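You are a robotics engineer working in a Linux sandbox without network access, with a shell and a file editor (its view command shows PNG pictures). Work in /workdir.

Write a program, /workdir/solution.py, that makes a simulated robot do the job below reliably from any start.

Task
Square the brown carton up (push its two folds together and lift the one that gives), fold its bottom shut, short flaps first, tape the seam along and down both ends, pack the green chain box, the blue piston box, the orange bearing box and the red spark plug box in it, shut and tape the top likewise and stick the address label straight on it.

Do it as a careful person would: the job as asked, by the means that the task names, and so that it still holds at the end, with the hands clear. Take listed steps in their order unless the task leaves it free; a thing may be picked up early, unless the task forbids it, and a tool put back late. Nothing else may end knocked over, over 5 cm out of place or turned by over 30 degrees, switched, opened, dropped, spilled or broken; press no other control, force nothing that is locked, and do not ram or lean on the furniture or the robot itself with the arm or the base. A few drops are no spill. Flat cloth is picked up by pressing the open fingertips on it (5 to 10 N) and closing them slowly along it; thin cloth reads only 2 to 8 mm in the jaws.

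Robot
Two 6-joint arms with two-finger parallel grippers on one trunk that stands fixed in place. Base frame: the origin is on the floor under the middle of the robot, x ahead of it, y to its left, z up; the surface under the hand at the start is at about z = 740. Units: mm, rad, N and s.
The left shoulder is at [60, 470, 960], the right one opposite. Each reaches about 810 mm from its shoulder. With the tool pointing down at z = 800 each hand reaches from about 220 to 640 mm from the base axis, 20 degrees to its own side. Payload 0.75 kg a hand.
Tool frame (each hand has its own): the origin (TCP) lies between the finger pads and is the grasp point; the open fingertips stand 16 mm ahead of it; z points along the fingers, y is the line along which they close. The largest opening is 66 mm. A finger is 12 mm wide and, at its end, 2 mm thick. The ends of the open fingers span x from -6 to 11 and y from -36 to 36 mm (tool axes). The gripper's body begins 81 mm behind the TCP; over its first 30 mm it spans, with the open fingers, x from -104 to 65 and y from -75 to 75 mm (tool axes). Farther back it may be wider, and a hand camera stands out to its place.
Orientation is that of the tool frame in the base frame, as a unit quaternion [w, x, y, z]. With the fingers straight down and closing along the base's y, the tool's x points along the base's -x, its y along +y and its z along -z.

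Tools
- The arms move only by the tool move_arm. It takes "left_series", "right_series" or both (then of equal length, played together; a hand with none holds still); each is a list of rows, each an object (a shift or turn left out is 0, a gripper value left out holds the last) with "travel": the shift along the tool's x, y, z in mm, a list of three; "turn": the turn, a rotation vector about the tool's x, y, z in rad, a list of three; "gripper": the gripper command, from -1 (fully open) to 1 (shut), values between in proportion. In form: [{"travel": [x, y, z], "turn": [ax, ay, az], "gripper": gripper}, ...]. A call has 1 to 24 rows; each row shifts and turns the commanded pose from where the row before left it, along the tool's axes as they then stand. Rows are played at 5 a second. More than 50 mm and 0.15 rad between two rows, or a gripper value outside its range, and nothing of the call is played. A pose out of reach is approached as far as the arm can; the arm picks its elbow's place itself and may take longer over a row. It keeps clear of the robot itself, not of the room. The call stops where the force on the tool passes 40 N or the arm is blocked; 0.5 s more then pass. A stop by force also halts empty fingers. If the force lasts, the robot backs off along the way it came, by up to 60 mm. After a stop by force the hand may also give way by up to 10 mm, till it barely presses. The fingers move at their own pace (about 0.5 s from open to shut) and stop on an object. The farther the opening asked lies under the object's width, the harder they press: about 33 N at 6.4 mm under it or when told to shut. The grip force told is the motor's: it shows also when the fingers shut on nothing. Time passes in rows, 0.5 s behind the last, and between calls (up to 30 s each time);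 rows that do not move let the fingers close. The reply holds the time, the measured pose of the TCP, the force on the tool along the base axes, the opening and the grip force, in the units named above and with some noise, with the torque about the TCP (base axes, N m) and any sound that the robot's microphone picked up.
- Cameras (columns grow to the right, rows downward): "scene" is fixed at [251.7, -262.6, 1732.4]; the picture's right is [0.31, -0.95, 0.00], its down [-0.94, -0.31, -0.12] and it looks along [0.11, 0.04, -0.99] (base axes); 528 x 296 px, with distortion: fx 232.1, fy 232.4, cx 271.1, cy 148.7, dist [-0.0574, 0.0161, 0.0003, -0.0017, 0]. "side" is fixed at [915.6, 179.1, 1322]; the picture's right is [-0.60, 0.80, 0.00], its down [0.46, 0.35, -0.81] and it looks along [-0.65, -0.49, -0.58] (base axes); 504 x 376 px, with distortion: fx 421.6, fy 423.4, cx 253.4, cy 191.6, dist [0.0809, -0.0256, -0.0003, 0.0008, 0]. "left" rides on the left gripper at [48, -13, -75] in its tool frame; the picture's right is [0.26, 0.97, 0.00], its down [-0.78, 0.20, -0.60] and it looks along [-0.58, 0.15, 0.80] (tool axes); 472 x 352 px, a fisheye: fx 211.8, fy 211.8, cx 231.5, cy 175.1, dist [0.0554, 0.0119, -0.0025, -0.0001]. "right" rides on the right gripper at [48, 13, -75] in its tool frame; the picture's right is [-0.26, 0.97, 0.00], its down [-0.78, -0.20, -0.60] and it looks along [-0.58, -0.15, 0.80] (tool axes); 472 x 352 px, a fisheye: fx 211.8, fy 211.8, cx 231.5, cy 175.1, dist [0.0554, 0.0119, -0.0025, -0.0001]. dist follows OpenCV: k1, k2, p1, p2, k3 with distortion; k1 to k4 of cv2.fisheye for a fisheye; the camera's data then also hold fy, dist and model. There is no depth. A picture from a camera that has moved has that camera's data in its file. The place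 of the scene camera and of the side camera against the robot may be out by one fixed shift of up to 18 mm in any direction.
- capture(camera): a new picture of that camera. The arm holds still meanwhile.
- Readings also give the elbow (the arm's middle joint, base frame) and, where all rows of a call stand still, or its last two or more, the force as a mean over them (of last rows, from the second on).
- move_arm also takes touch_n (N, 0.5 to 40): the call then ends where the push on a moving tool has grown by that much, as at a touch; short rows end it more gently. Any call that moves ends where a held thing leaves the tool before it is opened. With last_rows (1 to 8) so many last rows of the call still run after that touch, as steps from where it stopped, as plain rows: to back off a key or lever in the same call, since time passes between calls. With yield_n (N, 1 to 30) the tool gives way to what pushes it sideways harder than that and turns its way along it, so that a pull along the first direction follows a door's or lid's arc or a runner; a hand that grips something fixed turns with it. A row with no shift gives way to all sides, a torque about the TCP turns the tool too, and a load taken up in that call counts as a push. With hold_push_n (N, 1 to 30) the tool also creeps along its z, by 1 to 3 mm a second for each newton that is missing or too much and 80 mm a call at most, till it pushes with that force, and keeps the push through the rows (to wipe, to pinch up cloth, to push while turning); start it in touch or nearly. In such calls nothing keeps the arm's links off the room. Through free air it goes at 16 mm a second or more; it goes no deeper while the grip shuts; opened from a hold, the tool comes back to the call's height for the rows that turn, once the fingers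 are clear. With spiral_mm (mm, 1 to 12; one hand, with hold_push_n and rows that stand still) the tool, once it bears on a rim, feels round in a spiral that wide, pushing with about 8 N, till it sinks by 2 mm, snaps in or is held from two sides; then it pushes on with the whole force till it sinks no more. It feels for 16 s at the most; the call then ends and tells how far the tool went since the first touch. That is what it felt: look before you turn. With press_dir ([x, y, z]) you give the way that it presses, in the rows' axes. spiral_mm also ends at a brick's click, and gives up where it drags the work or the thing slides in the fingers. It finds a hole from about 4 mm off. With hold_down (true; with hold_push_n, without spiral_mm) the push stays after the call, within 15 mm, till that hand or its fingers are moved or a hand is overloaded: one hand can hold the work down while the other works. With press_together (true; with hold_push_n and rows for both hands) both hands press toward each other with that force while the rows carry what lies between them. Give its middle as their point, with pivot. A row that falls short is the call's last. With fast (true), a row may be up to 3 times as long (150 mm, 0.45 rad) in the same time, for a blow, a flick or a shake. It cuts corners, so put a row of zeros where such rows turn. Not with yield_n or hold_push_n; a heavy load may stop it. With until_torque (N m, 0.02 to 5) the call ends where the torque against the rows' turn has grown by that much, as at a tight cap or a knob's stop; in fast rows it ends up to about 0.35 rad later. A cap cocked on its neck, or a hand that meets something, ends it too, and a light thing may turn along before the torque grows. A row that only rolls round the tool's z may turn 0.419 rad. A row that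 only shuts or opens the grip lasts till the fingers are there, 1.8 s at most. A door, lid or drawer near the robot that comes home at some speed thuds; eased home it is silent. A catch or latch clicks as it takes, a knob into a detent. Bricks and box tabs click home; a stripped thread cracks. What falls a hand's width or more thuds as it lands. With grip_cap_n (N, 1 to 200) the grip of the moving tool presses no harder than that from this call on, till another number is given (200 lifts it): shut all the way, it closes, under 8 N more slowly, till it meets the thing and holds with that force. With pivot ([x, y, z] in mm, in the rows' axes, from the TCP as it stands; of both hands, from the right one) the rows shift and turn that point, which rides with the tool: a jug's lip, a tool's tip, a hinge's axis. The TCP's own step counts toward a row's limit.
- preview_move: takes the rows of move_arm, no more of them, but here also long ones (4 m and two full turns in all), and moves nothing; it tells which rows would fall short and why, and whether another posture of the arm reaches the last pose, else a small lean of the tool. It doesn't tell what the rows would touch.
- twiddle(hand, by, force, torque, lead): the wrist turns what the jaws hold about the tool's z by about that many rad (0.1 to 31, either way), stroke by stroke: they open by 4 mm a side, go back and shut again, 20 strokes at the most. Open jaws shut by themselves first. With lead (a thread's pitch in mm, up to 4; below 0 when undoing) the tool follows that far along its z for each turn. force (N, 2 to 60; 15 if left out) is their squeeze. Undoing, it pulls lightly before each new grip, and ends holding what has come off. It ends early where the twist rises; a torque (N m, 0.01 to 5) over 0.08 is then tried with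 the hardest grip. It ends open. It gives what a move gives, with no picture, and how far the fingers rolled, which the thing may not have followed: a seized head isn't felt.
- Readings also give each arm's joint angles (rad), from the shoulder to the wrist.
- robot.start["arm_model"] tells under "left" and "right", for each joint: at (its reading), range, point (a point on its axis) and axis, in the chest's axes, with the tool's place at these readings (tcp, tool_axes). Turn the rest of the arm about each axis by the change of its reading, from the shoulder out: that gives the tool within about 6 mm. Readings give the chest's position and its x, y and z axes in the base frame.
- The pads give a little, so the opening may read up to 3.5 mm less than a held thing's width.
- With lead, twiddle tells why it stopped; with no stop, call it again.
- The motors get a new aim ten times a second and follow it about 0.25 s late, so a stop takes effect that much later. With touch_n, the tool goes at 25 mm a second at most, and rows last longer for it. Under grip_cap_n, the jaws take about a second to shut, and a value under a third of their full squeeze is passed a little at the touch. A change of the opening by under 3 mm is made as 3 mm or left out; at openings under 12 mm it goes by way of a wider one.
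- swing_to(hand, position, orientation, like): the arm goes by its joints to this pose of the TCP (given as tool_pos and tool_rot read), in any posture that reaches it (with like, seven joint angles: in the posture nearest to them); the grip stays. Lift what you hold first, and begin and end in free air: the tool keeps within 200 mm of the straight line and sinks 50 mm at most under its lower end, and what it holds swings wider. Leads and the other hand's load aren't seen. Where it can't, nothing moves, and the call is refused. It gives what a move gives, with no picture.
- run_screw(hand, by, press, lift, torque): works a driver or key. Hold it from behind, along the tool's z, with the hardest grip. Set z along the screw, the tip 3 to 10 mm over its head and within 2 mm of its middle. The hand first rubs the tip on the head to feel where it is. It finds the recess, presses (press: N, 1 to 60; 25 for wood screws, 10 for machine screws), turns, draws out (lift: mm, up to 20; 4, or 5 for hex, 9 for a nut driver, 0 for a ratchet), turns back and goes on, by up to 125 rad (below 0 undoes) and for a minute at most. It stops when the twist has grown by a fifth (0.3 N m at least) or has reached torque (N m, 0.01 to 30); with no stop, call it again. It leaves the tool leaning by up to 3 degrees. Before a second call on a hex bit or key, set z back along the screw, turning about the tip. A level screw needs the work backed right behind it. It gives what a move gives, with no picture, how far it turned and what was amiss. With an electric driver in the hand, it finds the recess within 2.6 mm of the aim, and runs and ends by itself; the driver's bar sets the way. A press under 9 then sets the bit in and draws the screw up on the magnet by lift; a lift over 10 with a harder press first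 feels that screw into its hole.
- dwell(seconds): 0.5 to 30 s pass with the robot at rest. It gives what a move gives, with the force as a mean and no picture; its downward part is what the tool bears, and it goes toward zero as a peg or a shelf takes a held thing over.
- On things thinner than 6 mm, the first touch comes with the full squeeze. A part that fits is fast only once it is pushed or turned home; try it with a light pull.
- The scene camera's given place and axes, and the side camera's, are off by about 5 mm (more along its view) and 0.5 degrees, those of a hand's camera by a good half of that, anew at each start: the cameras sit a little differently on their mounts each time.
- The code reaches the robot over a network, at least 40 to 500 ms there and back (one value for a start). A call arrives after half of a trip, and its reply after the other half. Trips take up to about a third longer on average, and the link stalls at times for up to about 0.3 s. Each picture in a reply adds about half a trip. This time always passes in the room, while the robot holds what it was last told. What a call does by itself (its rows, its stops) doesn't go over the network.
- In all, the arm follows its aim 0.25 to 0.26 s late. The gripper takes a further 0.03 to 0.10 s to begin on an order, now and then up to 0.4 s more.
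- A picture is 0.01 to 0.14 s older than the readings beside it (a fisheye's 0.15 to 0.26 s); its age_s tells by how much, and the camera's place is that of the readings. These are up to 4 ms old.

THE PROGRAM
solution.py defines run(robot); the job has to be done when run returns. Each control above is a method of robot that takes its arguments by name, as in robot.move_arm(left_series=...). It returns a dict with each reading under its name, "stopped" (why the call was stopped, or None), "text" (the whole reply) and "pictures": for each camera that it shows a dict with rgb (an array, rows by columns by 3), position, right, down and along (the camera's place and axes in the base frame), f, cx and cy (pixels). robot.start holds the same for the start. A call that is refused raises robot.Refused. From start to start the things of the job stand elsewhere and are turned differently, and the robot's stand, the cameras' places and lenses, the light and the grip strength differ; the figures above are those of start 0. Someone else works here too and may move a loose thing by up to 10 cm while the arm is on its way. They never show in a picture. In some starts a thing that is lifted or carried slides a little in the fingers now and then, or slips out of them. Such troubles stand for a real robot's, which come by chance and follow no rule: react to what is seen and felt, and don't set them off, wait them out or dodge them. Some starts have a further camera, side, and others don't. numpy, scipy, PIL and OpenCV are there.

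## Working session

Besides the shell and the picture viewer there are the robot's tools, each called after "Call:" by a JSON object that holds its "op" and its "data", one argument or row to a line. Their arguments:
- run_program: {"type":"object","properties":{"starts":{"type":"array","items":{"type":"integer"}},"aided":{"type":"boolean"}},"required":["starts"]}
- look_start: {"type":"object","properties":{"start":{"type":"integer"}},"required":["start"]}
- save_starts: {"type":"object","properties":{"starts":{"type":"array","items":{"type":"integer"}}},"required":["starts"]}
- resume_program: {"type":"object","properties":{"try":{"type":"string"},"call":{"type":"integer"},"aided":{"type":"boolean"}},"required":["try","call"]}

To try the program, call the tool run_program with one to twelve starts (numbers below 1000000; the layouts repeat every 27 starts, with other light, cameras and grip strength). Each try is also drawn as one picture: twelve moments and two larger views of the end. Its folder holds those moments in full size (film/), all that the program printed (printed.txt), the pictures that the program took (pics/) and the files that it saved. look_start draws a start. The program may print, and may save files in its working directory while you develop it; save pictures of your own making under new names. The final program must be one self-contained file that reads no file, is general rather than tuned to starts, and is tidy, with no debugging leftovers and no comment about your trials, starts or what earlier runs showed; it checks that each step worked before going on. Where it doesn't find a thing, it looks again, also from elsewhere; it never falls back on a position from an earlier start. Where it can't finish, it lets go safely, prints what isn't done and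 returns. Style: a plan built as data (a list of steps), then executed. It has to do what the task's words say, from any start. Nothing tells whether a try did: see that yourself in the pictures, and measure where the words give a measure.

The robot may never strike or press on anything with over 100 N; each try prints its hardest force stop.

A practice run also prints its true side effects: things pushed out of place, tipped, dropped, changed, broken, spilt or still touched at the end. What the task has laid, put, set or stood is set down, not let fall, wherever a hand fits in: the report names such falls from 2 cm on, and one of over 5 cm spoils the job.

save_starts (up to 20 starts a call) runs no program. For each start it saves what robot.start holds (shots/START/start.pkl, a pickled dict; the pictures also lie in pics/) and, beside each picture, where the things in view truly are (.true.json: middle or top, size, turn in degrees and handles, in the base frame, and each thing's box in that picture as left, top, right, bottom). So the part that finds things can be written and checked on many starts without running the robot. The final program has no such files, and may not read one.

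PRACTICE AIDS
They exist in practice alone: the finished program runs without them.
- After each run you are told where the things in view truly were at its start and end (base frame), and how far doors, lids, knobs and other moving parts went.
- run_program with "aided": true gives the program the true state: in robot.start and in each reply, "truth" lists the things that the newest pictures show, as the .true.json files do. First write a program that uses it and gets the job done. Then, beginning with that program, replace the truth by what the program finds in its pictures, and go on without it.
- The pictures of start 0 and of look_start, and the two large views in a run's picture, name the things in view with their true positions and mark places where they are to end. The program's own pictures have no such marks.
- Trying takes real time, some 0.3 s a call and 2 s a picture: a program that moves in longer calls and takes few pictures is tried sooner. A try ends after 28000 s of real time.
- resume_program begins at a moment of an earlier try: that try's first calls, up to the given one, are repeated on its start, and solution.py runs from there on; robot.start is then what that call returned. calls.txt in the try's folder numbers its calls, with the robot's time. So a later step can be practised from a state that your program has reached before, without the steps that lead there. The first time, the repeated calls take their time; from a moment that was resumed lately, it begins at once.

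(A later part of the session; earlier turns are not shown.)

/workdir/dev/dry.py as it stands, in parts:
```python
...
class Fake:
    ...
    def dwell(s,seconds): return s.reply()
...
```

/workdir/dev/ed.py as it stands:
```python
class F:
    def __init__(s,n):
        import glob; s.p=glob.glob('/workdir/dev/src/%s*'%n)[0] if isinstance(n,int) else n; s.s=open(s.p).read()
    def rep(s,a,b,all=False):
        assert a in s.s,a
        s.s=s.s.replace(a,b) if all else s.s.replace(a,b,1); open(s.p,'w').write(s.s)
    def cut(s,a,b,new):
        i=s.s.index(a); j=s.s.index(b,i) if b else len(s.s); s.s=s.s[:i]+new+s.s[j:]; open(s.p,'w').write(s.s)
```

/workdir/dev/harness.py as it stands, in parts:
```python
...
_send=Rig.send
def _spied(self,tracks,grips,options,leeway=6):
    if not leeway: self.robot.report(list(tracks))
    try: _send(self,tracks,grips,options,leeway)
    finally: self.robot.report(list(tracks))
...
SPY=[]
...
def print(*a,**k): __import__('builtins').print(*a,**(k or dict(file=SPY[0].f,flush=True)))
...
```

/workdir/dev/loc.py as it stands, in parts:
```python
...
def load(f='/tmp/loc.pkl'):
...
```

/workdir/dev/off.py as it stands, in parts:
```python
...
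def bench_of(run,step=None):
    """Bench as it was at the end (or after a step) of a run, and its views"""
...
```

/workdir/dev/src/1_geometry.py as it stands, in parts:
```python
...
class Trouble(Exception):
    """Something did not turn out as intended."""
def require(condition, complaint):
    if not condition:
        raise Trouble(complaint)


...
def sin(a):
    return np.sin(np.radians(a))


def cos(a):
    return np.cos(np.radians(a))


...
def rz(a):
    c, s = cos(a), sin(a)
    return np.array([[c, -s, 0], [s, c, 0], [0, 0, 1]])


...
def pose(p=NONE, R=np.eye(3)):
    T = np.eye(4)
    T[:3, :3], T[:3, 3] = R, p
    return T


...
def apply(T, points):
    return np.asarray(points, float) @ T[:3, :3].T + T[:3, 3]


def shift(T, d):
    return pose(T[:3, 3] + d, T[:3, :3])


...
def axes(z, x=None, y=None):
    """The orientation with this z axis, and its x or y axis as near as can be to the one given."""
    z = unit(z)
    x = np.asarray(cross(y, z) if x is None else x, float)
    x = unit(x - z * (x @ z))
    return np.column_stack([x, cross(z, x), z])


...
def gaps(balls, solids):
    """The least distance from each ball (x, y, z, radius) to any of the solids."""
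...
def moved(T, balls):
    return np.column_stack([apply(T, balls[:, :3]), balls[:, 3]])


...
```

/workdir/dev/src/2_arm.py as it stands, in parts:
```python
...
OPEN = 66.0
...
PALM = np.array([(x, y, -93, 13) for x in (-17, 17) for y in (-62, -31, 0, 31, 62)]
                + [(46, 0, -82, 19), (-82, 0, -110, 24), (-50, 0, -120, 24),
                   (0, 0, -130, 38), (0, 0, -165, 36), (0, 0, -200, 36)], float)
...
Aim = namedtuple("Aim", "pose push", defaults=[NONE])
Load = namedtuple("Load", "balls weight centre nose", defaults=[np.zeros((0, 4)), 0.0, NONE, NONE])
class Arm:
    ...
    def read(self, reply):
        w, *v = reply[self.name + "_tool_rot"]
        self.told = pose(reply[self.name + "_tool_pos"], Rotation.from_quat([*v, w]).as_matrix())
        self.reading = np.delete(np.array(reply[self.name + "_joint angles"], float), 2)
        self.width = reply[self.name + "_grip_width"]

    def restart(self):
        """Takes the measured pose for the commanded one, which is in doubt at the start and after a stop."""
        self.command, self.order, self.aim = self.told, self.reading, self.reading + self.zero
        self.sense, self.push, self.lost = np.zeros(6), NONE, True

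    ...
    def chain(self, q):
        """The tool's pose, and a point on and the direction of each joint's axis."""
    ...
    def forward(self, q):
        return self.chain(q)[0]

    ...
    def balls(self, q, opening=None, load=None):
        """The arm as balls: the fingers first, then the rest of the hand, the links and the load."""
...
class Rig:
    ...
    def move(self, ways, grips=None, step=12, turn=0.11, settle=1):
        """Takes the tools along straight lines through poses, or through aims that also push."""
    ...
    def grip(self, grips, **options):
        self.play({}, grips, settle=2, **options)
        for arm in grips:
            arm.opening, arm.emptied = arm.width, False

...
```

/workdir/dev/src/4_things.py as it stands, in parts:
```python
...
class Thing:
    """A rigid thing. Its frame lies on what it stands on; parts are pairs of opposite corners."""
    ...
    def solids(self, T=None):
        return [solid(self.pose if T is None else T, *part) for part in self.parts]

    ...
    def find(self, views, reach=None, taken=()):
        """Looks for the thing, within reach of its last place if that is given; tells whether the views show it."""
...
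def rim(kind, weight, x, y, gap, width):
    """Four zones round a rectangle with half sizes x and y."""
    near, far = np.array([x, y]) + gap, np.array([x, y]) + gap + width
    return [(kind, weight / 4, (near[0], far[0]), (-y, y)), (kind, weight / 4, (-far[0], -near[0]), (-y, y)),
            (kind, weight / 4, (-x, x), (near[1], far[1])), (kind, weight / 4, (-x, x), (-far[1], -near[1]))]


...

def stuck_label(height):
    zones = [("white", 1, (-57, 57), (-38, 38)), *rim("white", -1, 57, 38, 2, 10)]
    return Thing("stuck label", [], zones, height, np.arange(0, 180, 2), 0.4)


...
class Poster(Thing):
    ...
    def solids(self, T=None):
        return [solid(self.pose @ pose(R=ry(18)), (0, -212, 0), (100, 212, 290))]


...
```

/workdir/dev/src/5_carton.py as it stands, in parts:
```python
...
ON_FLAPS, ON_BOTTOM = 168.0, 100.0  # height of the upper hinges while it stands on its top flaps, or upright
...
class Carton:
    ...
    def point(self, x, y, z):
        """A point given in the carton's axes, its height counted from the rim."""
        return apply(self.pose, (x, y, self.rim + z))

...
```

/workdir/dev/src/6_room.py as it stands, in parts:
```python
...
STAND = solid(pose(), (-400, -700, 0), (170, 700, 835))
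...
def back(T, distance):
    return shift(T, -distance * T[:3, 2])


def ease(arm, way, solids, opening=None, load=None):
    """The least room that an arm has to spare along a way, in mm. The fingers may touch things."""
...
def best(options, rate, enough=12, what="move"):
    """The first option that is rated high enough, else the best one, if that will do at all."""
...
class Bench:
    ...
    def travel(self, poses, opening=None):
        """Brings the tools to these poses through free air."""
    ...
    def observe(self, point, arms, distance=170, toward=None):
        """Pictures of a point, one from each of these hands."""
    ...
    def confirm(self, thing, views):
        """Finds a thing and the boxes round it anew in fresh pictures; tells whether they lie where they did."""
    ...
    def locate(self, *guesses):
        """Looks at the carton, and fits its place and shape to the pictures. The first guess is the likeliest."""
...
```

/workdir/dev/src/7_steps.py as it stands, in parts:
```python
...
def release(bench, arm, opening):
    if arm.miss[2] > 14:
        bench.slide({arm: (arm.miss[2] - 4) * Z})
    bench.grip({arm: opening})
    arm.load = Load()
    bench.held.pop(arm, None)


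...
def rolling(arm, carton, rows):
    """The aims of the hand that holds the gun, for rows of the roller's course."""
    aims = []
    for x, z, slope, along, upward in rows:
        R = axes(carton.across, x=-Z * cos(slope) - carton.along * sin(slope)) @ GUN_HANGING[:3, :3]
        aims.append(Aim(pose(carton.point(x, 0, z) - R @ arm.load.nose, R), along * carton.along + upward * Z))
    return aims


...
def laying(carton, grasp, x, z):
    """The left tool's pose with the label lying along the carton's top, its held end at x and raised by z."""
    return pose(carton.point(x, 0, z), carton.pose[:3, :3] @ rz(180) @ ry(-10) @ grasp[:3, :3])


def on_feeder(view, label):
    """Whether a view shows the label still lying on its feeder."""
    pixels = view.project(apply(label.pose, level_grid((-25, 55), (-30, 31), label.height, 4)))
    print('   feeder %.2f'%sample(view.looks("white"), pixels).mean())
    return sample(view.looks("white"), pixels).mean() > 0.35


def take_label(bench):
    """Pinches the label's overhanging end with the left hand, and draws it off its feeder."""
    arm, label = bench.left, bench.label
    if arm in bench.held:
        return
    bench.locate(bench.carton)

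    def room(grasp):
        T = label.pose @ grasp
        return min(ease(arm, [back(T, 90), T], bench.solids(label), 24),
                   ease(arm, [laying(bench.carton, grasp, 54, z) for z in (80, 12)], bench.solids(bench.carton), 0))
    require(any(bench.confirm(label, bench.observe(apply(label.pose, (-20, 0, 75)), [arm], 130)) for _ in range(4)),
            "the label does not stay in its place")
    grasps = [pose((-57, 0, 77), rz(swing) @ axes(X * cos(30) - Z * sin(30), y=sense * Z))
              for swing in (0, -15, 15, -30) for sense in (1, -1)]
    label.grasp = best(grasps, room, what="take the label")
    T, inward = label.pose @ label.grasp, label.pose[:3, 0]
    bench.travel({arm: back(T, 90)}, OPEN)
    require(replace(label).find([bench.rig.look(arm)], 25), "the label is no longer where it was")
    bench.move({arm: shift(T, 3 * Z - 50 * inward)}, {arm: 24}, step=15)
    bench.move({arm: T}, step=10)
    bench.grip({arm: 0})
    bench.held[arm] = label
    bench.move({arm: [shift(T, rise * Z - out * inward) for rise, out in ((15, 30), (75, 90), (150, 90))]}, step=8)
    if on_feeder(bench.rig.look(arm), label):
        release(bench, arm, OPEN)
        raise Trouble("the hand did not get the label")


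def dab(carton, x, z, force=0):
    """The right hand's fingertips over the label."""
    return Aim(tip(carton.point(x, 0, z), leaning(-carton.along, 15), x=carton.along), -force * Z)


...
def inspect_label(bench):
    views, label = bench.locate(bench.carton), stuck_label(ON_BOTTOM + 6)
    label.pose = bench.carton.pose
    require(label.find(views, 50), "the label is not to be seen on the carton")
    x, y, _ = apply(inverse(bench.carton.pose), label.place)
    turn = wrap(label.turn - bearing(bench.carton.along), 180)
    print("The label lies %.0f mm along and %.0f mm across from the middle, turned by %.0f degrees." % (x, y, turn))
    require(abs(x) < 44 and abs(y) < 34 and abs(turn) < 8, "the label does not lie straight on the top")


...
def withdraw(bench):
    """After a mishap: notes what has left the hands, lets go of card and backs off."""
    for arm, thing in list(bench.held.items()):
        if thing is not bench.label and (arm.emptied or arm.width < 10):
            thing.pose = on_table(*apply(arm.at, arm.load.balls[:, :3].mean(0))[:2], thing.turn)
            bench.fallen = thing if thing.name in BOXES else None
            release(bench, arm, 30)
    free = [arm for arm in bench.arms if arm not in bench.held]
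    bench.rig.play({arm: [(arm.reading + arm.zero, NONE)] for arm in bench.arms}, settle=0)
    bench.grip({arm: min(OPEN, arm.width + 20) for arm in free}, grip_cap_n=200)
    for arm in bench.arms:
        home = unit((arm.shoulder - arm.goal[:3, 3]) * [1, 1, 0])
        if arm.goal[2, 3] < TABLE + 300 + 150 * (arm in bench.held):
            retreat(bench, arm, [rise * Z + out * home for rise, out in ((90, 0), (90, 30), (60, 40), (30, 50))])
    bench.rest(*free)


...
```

```bash
cd /workdir && sed -n '/^# -.*tap/,/^def take_gun/p' dev/src/7_steps.py; cat > /tmp/a10.py <<'EOF'
from off import *
for run,n in (('091_start143',411),('091_start149',482)):
    b=bench_of(run)
    p=[p for p in b.d['pics'] if p['n']==n][0]
    arm=b.right; q=p['q']['right']
    rec=[r for r in b.d['rec'] if r[0]=='right' and n-8<r[-1]<n]
    for r in rec:
        T=arm.forward(r[1]); B=arm.balls(r[1],22,Load()); g=gaps(B,[STAND]); i=g.argmin()
        print(r[-1],'order',T[:3,3],T[:3,:3].T.round(2).tolist(),g.min().round(1),i,B[i],'wrist',back(T,200)[:3,3])
    T=arm.forward(q); B=arm.balls(q,22,Load()); g=gaps(B,[STAND]); i=g.argmin()
    print(run,T[:3,3],g.min().round(1),i,B[i],'elbow',arm.chain(q)[1][2])
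EOF
dev/py /tmp/a10.py; for r in runs/091*; do sed -n '/^== tape the top/,/^== put/p' $r/log.txt | grep -E '^#.* R \[ *1[0-9][0-9] ' | awk '{printf "%s ", $0}' | sed -E 's/#[0-9]+ [0-9]+s R //g; s/ p\[[^]]*\]//g; s/ w[0-9.]+ f[0-9]+//g; s/heard://g' | cut -c1-250; echo; done
```

```text
# ---------------------------------------------------------------- steps: taping

GUN_GRASP = pose((-52, -18, 29), axes(-Z, x=X))
GUN_HANGING = pose((-65.4, -20.3, 25.3), ry(-50) @ axes(-Z, x=X))  # the tool, once the handle rests on the palm
ROLLER = np.array([141.5, -50.5, 29])

# The roller's course: its place along the seam and over the rim, the gun's slope, and the push along and upward.
HOVER = [(-128, 28, -12, 0, 0)]
FAR_END = [[(-135, -33, -12, 0, 0), (-116, -33, -12, 0, 0), (-96, -29, -12, 6, 1)], [(-96, 8, -12, 6, 2)]]
FAR_CORNER = [(-100, 24, -12, 4, 2), (-106, 40, -12, 0, 1), (-96, 40, -10, 0, 0)]
SEAM = [(-96, 19, -10, 0, -7), (-58, 18, -3, 2, -7), (-18, 18, 0, 2, -7), (25, 18, 0, 2, -7)]
NEAR_CORNER = [[(55, 18, 10, 1, -7), (86, 18, 25, 0, -7)], [(86, 17, 50, 0, -7), (86, 16, 72, 0, -8)],
               [(110, 16, 74, 0, -7)]]
NEAR_END = [[(128, 12, 76, 0, 0), (128, 2, 76, 0, 0)], [(118, 1, 76, 0, 0), (106, 2, 76, -5, 0)],
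            [(105, -12, 76, -6, 0), (105, -29, 74, -6, 0)]]
CUTTING = [[(110, -30, 55, -5, 0), (116, -32, 35, -4, 0), (130, -32, 25, 0, 0)],
           [(170, -20, 25, 0, 0), (185, 70, 20, 0, 0)]]
SKEW = -3.5  # the roller meets the near end with its edge on the holding hand's side, so as not to turn the carton


def take_gun(bench):
404 order [133.5  58.4 940.2] [[0.22, -0.96, -0.18], [-0.27, 0.12, -0.95], [0.94, 0.26, -0.24]] 52.0 29 [ 33.2  25.2 900.   13. ] wrist [-53.6   6.  987.6]
405 order [114.9  70.5 930.2] [[0.24, -0.95, -0.17], [-0.23, 0.12, -0.97], [0.94, 0.27, -0.19]] 36.8 29 [ 17.2  36.1 884.8  13. ] wrist [-73.8  15.9 967.9]
406 order [157.   54.2 934.2] [[0.2, -0.96, -0.17], [-0.22, 0.12, -0.97], [0.95, 0.23, -0.18]] 40.4 29 [ 58.2  23.6 888.4  13. ] wrist [-34.    7.6 971. ]
407 order [164.   50.  898.9] [[0.19, -0.97, -0.17], [-0.25, 0.12, -0.96], [0.95, 0.22, -0.22]] 8.5 29 [ 63.4  20.3 856.5  13. ] wrist [-26.2   5.7 942.1]
408 order [114.8  70.9 920.3] [[0.24, -0.95, -0.17], [-0.23, 0.12, -0.97], [0.94, 0.27, -0.19]] 27.0 29 [ 17.   36.6 875.   13. ] wrist [-73.9  16.3 958.1]
409 order [157.   54.3 923.9] [[0.2, -0.96, -0.17], [-0.22, 0.12, -0.97], [0.95, 0.23, -0.18]] 30.3 29 [ 58.2  23.8 878.3  13. ] wrist [-34.    7.8 960.9]
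410 order [144.2  49.5 886.7] [[0.22, -0.97, -0.14], [-0.23, 0.09, -0.97], [0.95, 0.24, -0.2]] -4.7 29 [ 45.4  15.8 843.3  13. ] wrist [-45.4   0.8 927.6]
091_start143 [144.2  49.5 886.7] -4.7 29 [ 45.4  15.8 843.3  13. ] elbow [   3.8 -219.  1125.7]
476 order [ 282.1  -23.5 1049.8] [[-0.3, -0.73, -0.61], [-0.77, 0.56, -0.29], [0.56, 0.38, -0.74]] 211.8 44 [  70.4 -435.  1076.8   30. ] wrist [ 170.5 -100.  1197.1]
477 order [186.   28.1 939.5] [[-0.01, -0.96, -0.26], [-0.34, 0.25, -0.91], [0.94, 0.08, -0.33]] 61.0 29 [ 77.4  19.9 909.   13. ] wrist [  -2.5   12.1 1004.6]
478 order [163.   42.3 933.7] [[-0.0, -0.97, -0.24], [-0.31, 0.23, -0.92], [0.95, 0.07, -0.31]] 53.0 29 [ 55.2  33.  901.   13. ] wrist [-26.8  27.3 994.9]
479 order [146.7  56.5 924.4] [[0.02, -0.97, -0.23], [-0.27, 0.22, -0.94], [0.96, 0.09, -0.26]] 38.2 29 [ 40.8  45.6 886.2  13. ] wrist [-45.8  39.5 975.9]
480 order [186.4  36.4 928. ] [[-0.02, -0.97, -0.23], [-0.25, 0.23, -0.94], [0.97, 0.04, -0.25]] 41.1 29 [ 80.4  30.1 889.1  13. ] wrist [ -7.1  28.3 978.2]
481 order [164.7  36.5 879.5] [[0.01, -0.98, -0.22], [-0.3, 0.2, -0.93], [0.95, 0.07, -0.29]] -2.9 29 [ 57.5  26.1 845.1  13. ] wrist [-26.2  22.5 937.6]
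091_start149 [164.7  36.5 879.5] -2.9 29 [ 57.5  26.1 845.1  13. ] elbow [  15.  -212.7 1119.2]
[174  30 944] e[-1 -1 -1] [153  49 937] e[-2  0 -2]  rip [137  62 919] e[-2 -1  1] [143  51 915] e[-12   2  -4]  rip [146  49 899] e[-12   3   5]  rip [ 198    8 1102] e[-6  2 -1] 

[172  40 942] e[-4 -3 -2] [147  54 927] e[ -6  -4 -11] [131  68 916] e[-5 -1 -2] [149  56 912] e[-6 -1 -6]  rip [151  54 892] e[-7 -1 -1]  rip 

[170  26 944] e[ 0 -1 -1] [151  44 938] e[ 1 -2 -1]  rip [134  59 917] e[ 0 -1 -1] [137  47 912] e[-14   1  -6]  rip [141  45 896] e[-12   2   3]  rip [ 197    1 1101] e[-1 -1 -2] 

[175  51 942] e[-1  1 -3] [149  68 931] e[-6  3 -7] [135  82 917] e[-3  5 -1] [148  69 912] e[-8  5 -6]  rip [152  65 894] e[-6  3  0]  rip 

[182  41 938] e[-1 -4 -6] [153  51 925] e[ -6  -6 -13] [138  63 914] e[-2 -3 -4] [159  53 909] e[-1 -3 -8]  rip [168  51 889] e[ 4 -3 -3] [138  64 905] e[-2 -2 -3] [165  51 899] e[ 5 -5 -9] [167  50 890] e[0 0 0] right hand out of reach, approached a

[156  18 939] e[ 2 -2 -5] [133  33 933] e[ 1 -2 -5]  rip [115  46 917] e[ 0  0 -1] [127  36 912] e[-6  2 -6]  rip [130  34 894] e[-6  2  0]  rip, snap, rip [ 184   -1 1098] e[-2  1 -5] 

[178  32 943] e[ 2  0 -1]  rip [160  50 936] e[ 3  0 -2]  rip [142  65 917] e[ 1  2 -1] [146  51 914] e[-12   2  -4]  rip [150  49 894] e[-11   3   1]  rip 

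[171  32 942] e[ 0 -5 -3] [145  45 930] e[-3 -6 -8] [129  59 920] e[-1 -3  1] [145  48 914] e[-5 -2 -5]  rip [149  46 894] e[-3 -2  1]  rip 

[181  47 940] e[-1  0 -4] [154  59 926] e[ -5   0 -11] [136  70 916] e[-4  2 -2] [153  61 913] e[-6  2 -4]  rip [159  59 891] e[-3  3 -2]  rip 

[189  44 937] e[ 0 -1 -6] [162  56 923] e[ -5  -3 -14] [147  69 913] e[-1 -1 -5] [163  59 908] e[-5  1 -9]  rip [165  58 891] e[0 0 0] right hand out of reach, approached as far as the arm can: row 4 (row 4: the arm would meet the robot's body; short


[177  42 943] e[ 0  3 -2] [157  57 935] e[ 2  2 -3]  rip [139  73 917] e[ 0  5 -1] [148  59 912] e[-9  4 -7]  rip [153  58 892] e[-7  5 -2]  rip, snap, rip 
```

View /workdir/runs/091_start143/film.png

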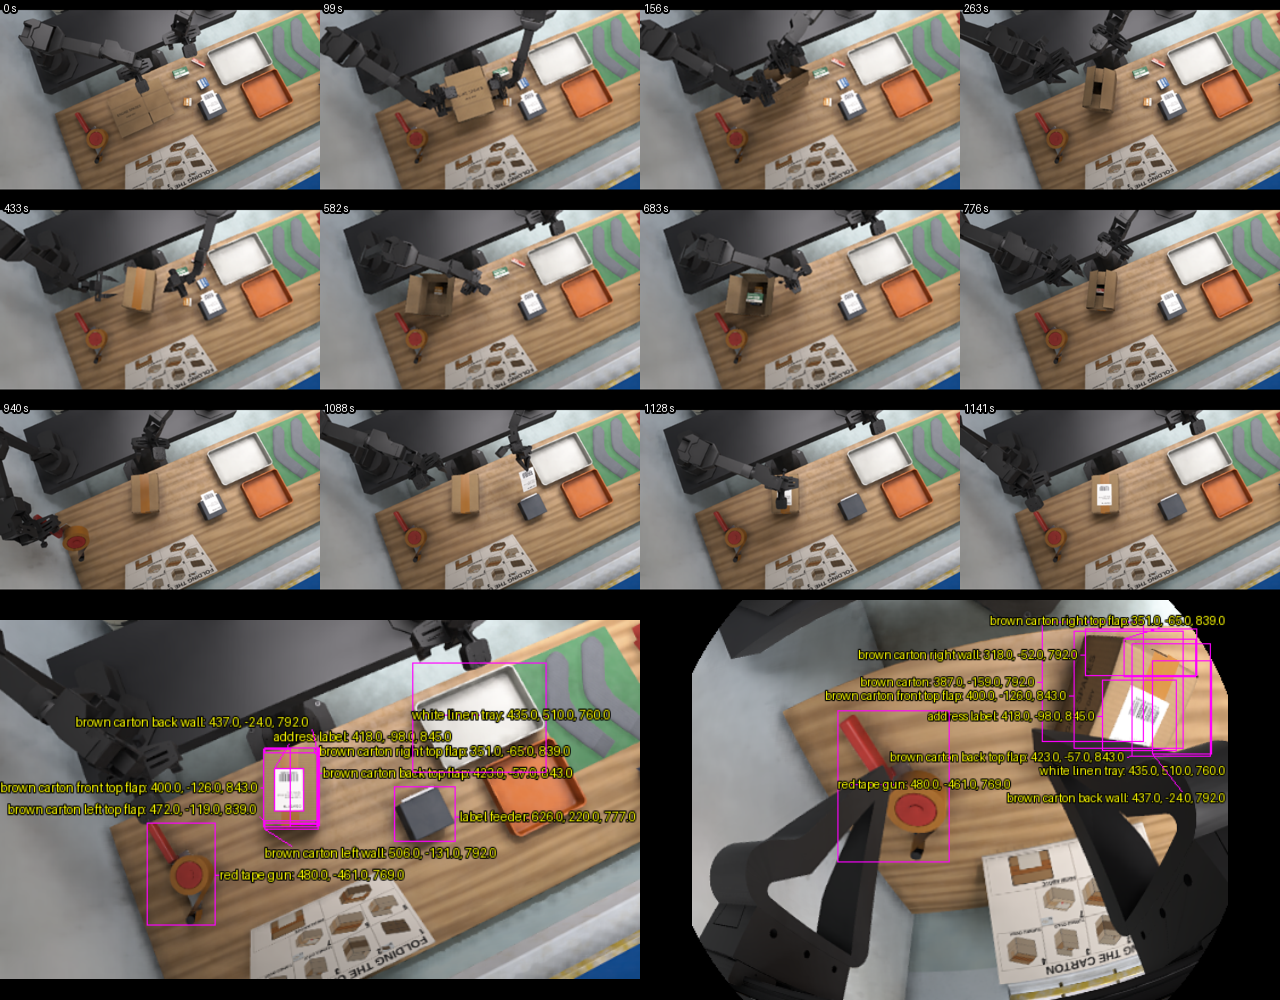

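```bash
cd /workdir && cat > /tmp/e7.py <<'EOF'
import sys
sys.path.insert(0,'/workdir/dev')
from ed import F
F(2).rep('leeway=6','leeway=10')
F(7).rep('''        aims.append(Aim(pose(carton.point(x, 0, z) - R @ arm.load.nose, R), along * carton.along + upward * Z))
''','''        T = pose(carton.point(x, 0, z) - R @ arm.load.nose, R)
        cramped = max(0, 5 - gaps(moved(T, PALM), [STAND]).min())
        aims.append(Aim(shift(T, cramped * Z), along * carton.along + upward * Z))
''')
F(4).rep('''def stuck_label(height):
    zones = [("white", 1, (-57, 57), (-38, 38)), *rim("white", -1, 57, 38, 2, 10)]
    return Thing("stuck label", [], zones, height, np.arange(0, 180, 2), 0.4)
''','''def bare_label(T, height):
    """The label by itself, thought to lie so high over a pose."""
    zones = [("white", 1, (-57, 57), (-38, 38)), *rim("white", -1, 57, 38, 2, 10)]
    return Thing("label", [], zones, height, np.arange(0, 180, 2), 0.4, period=180, pose=T)
''')
s=open('/workdir/dev/src/7_steps.py').read()
a=s.index('def take_label('); b=s.index('def dab(')
s=s[:a]+'''def find_label(bench):
    """The label as it now lies. After a mishap it may have shifted on its feeder, and is looked for by itself."""
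    def look():
        return bench.observe(apply(bench.label.pose, (-20, 0, 75)), [bench.left], 130)
    shifted = bare_label(bench.label.pose, bench.label.height)
    if bench.retry and shifted.find(look(), 60):
        return shifted
    require(any(bench.confirm(bench.label, look()) for _ in range(4)), "the label does not stay in its place")
    return bench.label


def take_label(bench):
    """Pinches the label's overhanging end with the left hand, and draws it off its feeder."""
    arm = bench.left
    if arm in bench.held:
        return
    bench.locate(bench.carton)
    label = find_label(bench)

    def room(grasp):
        T = label.pose @ grasp
        return min(ease(arm, [back(T, 90), T], bench.solids(bench.label), 24),
                   ease(arm, [laying(bench.carton, grasp, 54, z) for z in (80, 12)], bench.solids(bench.carton), 0))
    grasps = [pose((-57, 0, 77), rz(swing) @ axes(X * cos(30) - Z * sin(30), y=sense * Z))
              for swing in (0, -15, 15, -30) for sense in (1, -1)]
    bench.label.grasp = best(grasps, room, what="take the label")
    T, inward = label.pose @ bench.label.grasp, label.pose[:3, 0]
    bench.travel({arm: back(T, 90)}, OPEN)
    require(replace(label).find([bench.rig.look(arm)], 25), "the label is no longer where it was")
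    bench.move({arm: shift(T, 3 * Z - 50 * inward)}, {arm: 24}, step=15)
    bench.move({arm: T}, step=10)
    bench.grip({arm: 0})
    bench.held[arm] = bench.label
    bench.move({arm: [shift(T, rise * Z - out * inward) for rise, out in ((15, 30), (75, 90), (150, 90))]}, step=8)
    if on_feeder(bench.rig.look(arm), label):
        release(bench, arm, OPEN)
        raise Trouble("the hand did not get the label")


'''+s[b:]
open('/workdir/dev/src/7_steps.py','w').write(s)
F(7).rep('''    views, label = bench.locate(bench.carton), stuck_label(ON_BOTTOM + 6)
    label.pose = bench.carton.pose
''','''    views = bench.locate(bench.carton)
    label = bare_label(bench.carton.pose, ON_BOTTOM + 6)
''')
F(7).rep('''        if thing is not bench.label and (arm.emptied or arm.width < 10):
''','''        if thing is bench.label:
            if arm.emptied:
                release(bench, arm, 30)
        elif arm.emptied or arm.width < 10:
''')
EOF
python /tmp/e7.py; sed -i 's/leeway=6/leeway=10/' dev/harness.py
cat > dev/patch.py <<'EOF'
_tl=take_label
def take_label(bench):
    if not getattr(bench,'patched',0):
        bench.patched=1
        r=SPY[0].dwell(seconds=0.5)
        for a in bench.arms: a.read(r); a.restart(); a.opening=a.width
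        bench.retry=1
    _tl(bench)
PLAN=[s._replace(action=take_label) if s.action is _tl else s for s in PLAN]
EOF
dev/build "FORCE=('091_start147','inspect the top tape')" AGAIN=True; rm dev/patch.py
```

```text
2515 solution.py
```

Call:
{"op": "resume_program", "data": {
  "try": "091_start147",
  "call": 471,
  "aided": true
}}

```text
start 147: the program ran to its end; ended at 1160 s after 49 calls; force stops 0; side effects: none; picture: runs/092_start147/film.png
truly, at the start (base frame, mm): green chain box middle [323.0, 81.0, 751.0], turned 140.0 degrees; brown carton inside top [401.0, -141.0, 813.0], turned -110.0 degrees; blue piston box middle [467.0, 42.0, 761.0], turned 113.0 degrees; orange bearing box middle [603.0, 45.0, 750.0], turned 59.0 degrees; red spark plug box middle [365.0, 210.0, 752.0], turned 167.0 degrees; address label middle [572.0, 181.0, 815.0], turned -95.0 degrees; brown carton left bottom flap middle [376.0, -100.0, 748.0], turned to 0.0 degrees (shut 90.0, open 0.0); brown carton front bottom flap middle [362.0, -127.0, 742.0], turned to 0.0 degrees (shut 90.0, open 0.0); brown carton back bottom flap middle [315.0, -259.0, 751.0], turned to 0.0 degrees (shut 90.0, open 0.0); brown carton left wall middle [453.0, -128.0, 748.0], turned to 2.0 degrees (shut 90.0, open 0.0); brown carton back wall middle [396.0, -288.0, 751.0], turned to 178.0 degrees (shut 90.0, open 0.0); brown carton left top flap middle [531.0, -156.0, 748.0], turned to 0.0 degrees (shut 90.0, open 0.0); brown carton front top flap middle [524.0, -185.0, 742.0], turned to 0.0 degrees (shut 90.0, open 0.0); label feeder middle [598.0, 179.0, 777.0], turned -95.0 degrees; brown carton back top flap middle [477.0, -317.0, 751.0], turned to 0.0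 degrees (shut 90.0, open 0.0); white linen tray middle [385.0, 460.0, 760.0], turned -90.0 degrees
truly, at the end (base frame, mm): brown carton middle [331.0, -146.0, 792.0], turned 152.0 degrees; green chain box middle [364.0, -80.0, 798.0], turned 62.0 degrees; brown carton inside top [365.0, -83.0, 748.0], turned 152.0 degrees; blue piston box middle [371.0, -85.0, 766.0], turned -29.0 degrees; red spark plug box middle [362.0, -80.0, 821.0], turned 61.0 degrees; address label middle [360.0, -81.0, 845.0], turned -117.0 degrees; brown carton front top flap middle [348.0, -115.0, 843.0], turned to 90.3 degrees (shut 90.0, open 0.0); brown carton left top flap middle [420.0, -114.0, 839.0], turned to 90.7 degrees (shut 90.0, open 0.0); white linen tray middle [385.0, 460.0, 760.0], turned -90.0 degrees; brown carton right top flap middle [304.0, -49.0, 839.0], turned to 90.0 degrees (shut 90.0, open 0.0); brown carton left wall middle [452.0, -129.0, 792.0], turned to 87.6 degrees (shut 90.0, open 0.0); brown carton back top flap middle [376.0, -48.0, 843.0], turned to 90.3 degrees (shut 90.0, open 0.0); brown carton front bottom flap middle [348.0, -115.0, 742.0], turned to 90.0 degrees (shut 90.0, open 0.0); red tape gun middle [465.0, -517.0, 769.0], turned 3.0 degrees; brown carton left bottom flap middle [420.0, -114.0, 745.0], turned to 89.7 degrees (shut 90.0, open 0.0); brown carton right wall middle [272.0, -34.0, 792.0], turned to 87.6 degrees (shut 90.0, open 0.0)
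truly, parts that move: brown carton left bottom flap turns from 90 (shut) to 0 (open) degrees: 0 at the start, -0.1 to 153.5 on the way, 89.7 at the end; brown carton front bottom flap turns from 90 (shut) to 0 (open) degrees: 0 at the start, -77.9 to 90.4 on the way, 90 at the end; brown carton back bottom flap turns from 90 (shut) to 0 (open) degrees: 0 at the start, -77.1 to 90.4 on the way, 90 at the end; brown carton left wall turns from 90 (shut) to 0 (open) degrees: 2 at the start, 2 to 135 on the way, 87.6 at the end; brown carton back wall turns from 90 (shut) to 0 (open) degrees: 178 at the start, 45 to 178 on the way, 92.4 at the end; brown carton left top flap turns from 90 (shut) to 0 (open) degrees: 0 at the start, -2.3 to 160.6 on the way, 90.7 at the end; brown carton front top flap turns from 90 (shut) to 0 (open) degrees: 0 at the start, -77 to 90.4 on the way, 90.3 at the end; brown carton back top flap turns from 90 (shut) to 0 (open) degrees: 0 at the start, -78.4 to 90.4 on the way, 90.3 at the end
```

```bash
cd /workdir && ls dev dev/src && wc -l dev/src/* && cat dev/build && ls runs | tail -20
```

```text
dev:
__pycache__
bot.py
build
c48.pkl
cal.pkl
cal.py
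dry.py
dry2.py
ed.py
exp_flip.py
give.py
harness.py
ident.py
ident2.py
l
lay.pkl
lay.py
lib.py
loc.py
map.py
mklay.py
mkloc.py
off.py
py
ref.pkl
ref.py
s
src
sum
survey_test.py
t
t1.py
t2.py
t3.py
t4.py
t5.py
t6.py
t7.py
t8.py
tapes
tloc.py
truecam.pkl
truecam.py
util.py
vis.py

dev/src:
1_geometry.py
2_arm.py
3_view.py
4_things.py
5_carton.py
6_room.py
7_steps.py
8_plan.py
   168 dev/src/1_geometry.py
   256 dev/src/2_arm.py
   320 dev/src/3_view.py
   145 dev/src/4_things.py
   137 dev/src/5_carton.py
   266 dev/src/6_room.py
   956 dev/src/7_steps.py
    84 dev/src/8_plan.py
  2332 total
#!/bin/bash
# build [dev settings...] ; "build final" leaves the harness out
cd /workdir
if [ "$1" == final ]; then cat dev/src/*.py | grep -v -E "self.score=|tape_cover|print\('  " > solution.py
else cat dev/src/*.py dev/harness.py > solution.py; for a in "$@"; do echo "$a" >> solution.py; done; [ -f dev/patch.py ] && cat dev/patch.py >> solution.py; fi
python -m pyflakes solution.py 2>/dev/null | head; python -c "import ast;ast.parse(open('/workdir/solution.py').read())"; wc -l solution.py
086_start130
086_start132
086_start134
087_start104
088_start104
089_start132
090_start104
091_start135
091_start137
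091_start138
091_start140
091_start143
091_start144
091_start146
091_start147
091_start148
091_start149
091_start150
091_start151
092_start147
```

```bash
cd /workdir && cat runs/092_start147/log.txt | cut -c1-220 | head -80
```

```text
resumed /workdir/runs/091_start147/keys.pkl inspect the top tape 0.0000
== take the address label (0 min)
#450 1069s L [ 328  -29 1017] e[2 0 2] w65.9 f3 R [ 312 -171 1020] e[2 1 5] w65.9 f6
#451 1070s R [ 312 -172 1018] e[1 1 3] w65.9 f5
   anchor right [5.19, 0.016] -> [3.444, 0.008]
#452 1071s L [ 327  -27 1014] e[ 1  1 -1] w65.9 f7
   anchor left [3.467, 0.009] -> [1.7, 0.006]
   locate [ 387. -111.] y151 shear 92 flaps [90 90 90 90] k0.155 0.6s err [ 1. -2.] -0.2 sh0 fl[ 0  0  0 -1]
#455 1075s L [493 200 907] e[ 1  1 -2] w65.9 f14
   find label True 0.88 [541. 182.] -4 
#457 1081s L [421 192 852] e[ 0  1 -2] w65.9 f4
   find label True 0.67 [534. 182.] -6 
#459 1083s L [448 188 811] e[ 0 -1 -1] w24.2 f9
#460 1085s L [498 184 809] e[ 0 -1  0] w24.2 f10
#461 1087s L [499 183 808] e[ 1 -2 -1] w0.0 f4
#462 1092s L [407 192 944] e[-1  0  1] w0.0 f6
#463 1094s L [407 192 958] e[-1  0 -1] w0.0 f6
   feeder 0.02
   T#465 pic5 BT:90 BW:92 FB:90 FT:90 LB:89 LT:90 LW:87 RT:90 RW:87 | carton [354, -173, 792] y151.0 t90 | inside [388, -110, 748] y151.0 tNone | address [443, 194, 945] y-94.0 t18
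   -> resume at 466
== lay the address label on (1 min)
#467 1098s L [353 -91 922] e[0 1 2] w0.0 f9
   glance 0.070 (np.float64(1.8071184634098174), np.float64(0.041887902047873724))
#469 1104s L [ 323  -31 1013] e[-1 -1 -2] w0.0 f6 R [ 308 -175 1015] e[0 0 1] w65.9 f8
   locate [ 387. -111.] y150 shear 92 flaps [90 90 90 90] k0.129 1.3s err [ 0. -2.] -0.7 sh0 fl[ 0  0  0 -1]
#472 1111s L [353 -91 920] e[ 1  0 -1] w0.0 f4
#473 1114s L [352 -92 847] e[0 0 1] w0.0 f10
#474 1117s R [ 417 -129  897] e[0 0 1] w44.9 f16
#475 1120s R [ 417 -129  842] e[ 0  0 -4] p[ 0  0 -8] w44.9 f10
#476 1121s L [354 -94 854] e[ 1 -2  8] w11.3 f8
   T#477 pic9 BB:90 BT:90 BW:92 FB:90 FT:90 LB:89 LT:90 LW:87 RT:90 RW:87 | carton [354, -173, 792] y151.0 t90 | inside [388, -110, 748] y151.0 tNone | address [387, -111, 849] y-119.0 t14
   -> resume at 478
== press the address label on (2 min)
#479 1125s L [332 -69 854] e[14  3  1] w11.3 f23
#480 1127s L [283 -51 929] e[ 0  1 -3] w12.1 f13
#481 1132s L [ 318  330 1023] e[-2  0 -1] w65.9 f9
#482 1134s R [ 428 -137  841] e[-2 -1 -5] p[ 0  0 -8] w44.9 f9
#483 1137s R [ 398 -119  841] e[-2  0 -5] p[ 0  0 -8] w44.5 f10
#484 1140s R [ 376 -107  842] e[-2 -1 -4] p[ 0  0 -8] w44.9 f10
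#485 1142s R [358 -97 842] e[-2 -1 -4] p[ 0  0 -8] w44.9 f7
#486 1144s R [343 -88 841] e[-2  0 -5] p[ 0  0 -8] w44.5 f12
#487 1146s R [345 -87 903] e[ 0  0 -3] w44.9 f6
   T#488 pic10 BB:90 BT:90 BW:92 FB:90 FT:90 LB:89 LT:90 LW:87 RT:90 RW:87 | carton [331, -146, 792] y152.0 t90 | inside [365, -83, 748] y152.0 tNone | address [360, -81, 845] y-117.0 t0
   -> resume at 489
== inspect the address label (3 min)
#490 1151s L [ 325  -30 1013] e[ 1  0 -2] w65.9 f15 R [ 308 -175 1016] e[0 0 1] w65.9 f10
   locate [363. -83.] y151 shear 92 flaps [90 90 90 90] k0.120 1.3s err [ 1. -2.] -1.0 sh0 fl[ 0  0  0 -1]
   find label True 0.91 [361. -83.] 152 
The label lies 2 mm along and 1 mm across from the middle, turned by 1 degrees.
   T#493 pic13 BB:90 BT:90 BW:92 FB:90 FT:90 LB:89 LT:90 LW:87 RT:90 RW:87 | carton [331, -146, 792] y152.0 t90 | inside [365, -83, 748] y152.0 tNone | address [360, -81, 845] y-117.0 t0
   -> resume at 494
== take the hands clear (3 min)
#495 1158s L [ 320  329 1024] e[ 0 -1  0] w65.9 f10 R [ 318 -329 1022] e[-2  1 -2] w65.9 f9
   T#496 pic14 BT:90 FB:90 FT:90 LB:89 LT:90 LW:87 RT:90 RW:87 | carton [331, -146, 792] y152.0 t90 | inside [365, -83, 748] y152.0 tNone
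   -> resume at 497
```

```bash
cd /workdir && cat dev/src/8_plan.py && grep -n "^def " dev/src/7_steps.py | tr '\n' ' '
```

```text
# ---------------------------------------------------------------- the plan

# After a mishap in a step, the work is taken up again so many steps back. If a step fails for good, the work
# ends there, unless the later steps can do without it.
Step = namedtuple("Step", "what action arguments back vital", defaults=[(), 0, True])
TRIES = 4
ASIDE = (-25, -150, 0)


def closing(side):
    return [Step("set the carton at the work place to shut its " + side, carry_to_station),
            Step("spread the %s long flaps" % side, spread_long_flaps, back=1),
            Step("fold the %s short flaps" % side, fold_short_flaps, back=2),
            Step("fold the %s long flaps" % side, fold_long_flaps),
            Step("have the carton in place to tape its " + side, carry_to_station),
            Step("take the tape gun for the " + side, take_gun),
            Step("tape the %s seam" % side, tape_seam, back=2),
            Step("put the tape gun back after the " + side, return_gun, vital=False),
            Step("inspect the %s tape" % side, inspect_tape, back=4, vital=False)]


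PLAN = [Step("find the things", survey),
        Step("clear a place to work", clear_station),
        Step("bring the flat carton within reach", position_carton, back=1),
        Step("square the carton up", square_up, back=1),
        Step("stand it on its top flaps", stand_up),
        Step("bend it past square", overfold_walls),
        *closing("bottom"),
        Step("turn the carton upright", turn_over),
        Step("set the upright carton at the work place", carry_to_station),
        Step("spread the long flaps for packing", spread_long_flaps, back=1),
        Step("push the carton aside", push_carton, [ASIDE]),
        Step("pack the orange bearing box", pack, ["orange bearing box", [0], 46, 16, 8]),
        Step("pack the blue piston box", pack, ["blue piston box", [180], -17, -3, 8]),
        Step("pack the green chain box", pack, ["green chain box", [90, 270], -4, 0, 50]),
        Step("pack the red spark plug box", pack, ["red spark plug box", [90, 270], -3, 0, 72]),
        Step("push the carton back", push_carton, [(0, 0, 0)], vital=False),
        *closing("top"),
        Step("take the address label", take_label),
        Step("lay the address label on", lay_label, back=1),
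        Step("press the address label on", press_label, vital=False),
        Step("inspect the address label", inspect_label, vital=False),
        Step("take the hands clear", clear_hands)]

RECOVERY = [Step("back off", withdraw),
            Step("put down what the hands hold", empty_hands),
            Step("find the carton again", refind_carton),
            Step("lay a fallen box flat", lay_flat)]


def attempt(bench, step):
    """Carries a step out, and tells whether it worked."""
    try:
        step.action(bench, *step.arguments)
    except (Trouble, bench.rig.robot.Refused) as trouble:
        print("Could not %s: %s." % (step.what, trouble))
        return False
    return True


def execute(bench, plan):
    """Works through the plan, and returns the steps that are left undone."""
    number, failures, skipped = 0, Counter(), []
    while number < len(plan):
        step, bench.retry, bench.coming = plan[number], failures[number], None
        if attempt(bench, step):
            number += 1
            continue
        failures[number] += 1
        recovered = any(all(attempt(bench, remedy) for remedy in RECOVERY) for _ in range(TRIES))
        if recovered and failures[number] < TRIES:
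            number = max(0, number - step.back)
        elif step.vital or bench.held:
            attempt(bench, plan[-1])
            break
        else:
            skipped.append(step)
            number += 1
    return skipped + plan[number:]


def run(robot):
    undone = execute(Bench(robot), PLAN)
    print("Not done: %s." % "; ".join(step.what for step in undone) if undone else "The carton is packed and labelled.")
3:def level(T): 8:def station_at(edge): 14:def survey(bench): 38:def approach(bench, arm, thing, hold, distance): 48:def holds(box, tilt, offset=0): 56:def width_of(box): 60:def jaws_for(box): 64:def room_to_take(bench, arm, box, T): 74:def room_above(box, T, solids): 79:def pick(bench, arm, box, hold): 97:def release(bench, arm, opening): 105:def retreat(bench, arm, offsets): 112:def relay(bench, box, near, suits): 148:def first_stand(bench): 153:def clear_station(bench): 173:def at_fold(flat, side, x, z, tilt, force=0, down=0): 180:def beside(flat, z, down=0): 185:def squeezing(flat, sinks=(0, 0), push=19): 200:def hooking(flat, shear=39, steeper=0): 211:def workable(bench, flat, solids): 232:def obstructs(bench, flat, box, T=None): 237:def drag_course(bench, gone=(), movable=()): 267:def find_flat(bench): 273:def position_carton(bench): 293:def square_up(bench): 336:def stand_up(bench): 360:def overfold_walls(bench): 387:def carry_to_station(bench): 439:def fold(bench, stroke): 460:def spread_long_flaps(bench): 468:def fold_short_flaps(bench): 478:def fold_long_flaps(bench): 506:def take_gun(bench): 527:def rolling(arm, carton, rows): 538:def roll_pressing(bench, track, leg): 549:def seam_in(view, carton): 560:def steer(bench): 576:def roll_down(bench, track): 591:def tape_seam(bench): 630:def return_gun(bench): 654:def inspect_tape(bench): 672:def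 turn_over(bench): 716:def push_carton(bench, offset): 739:def lies_inside(carton, view, box): 747:def pack(bench, name, turns, x, offset, floor): 795:def laying(carton, grasp, x, z): 800:def on_feeder(view, label): 807:def find_label(bench): 818:def take_label(bench): 846:def dab(carton, x, z, force=0): 851:def lay_label(bench): 865:def press_label(bench): 879:def inspect_label(bench): 889:def clear_hands(bench): 895:def withdraw(bench): 915:def empty_hands(bench): 924:def lay_flat(bench): 950:def refind_carton(bench): 
```

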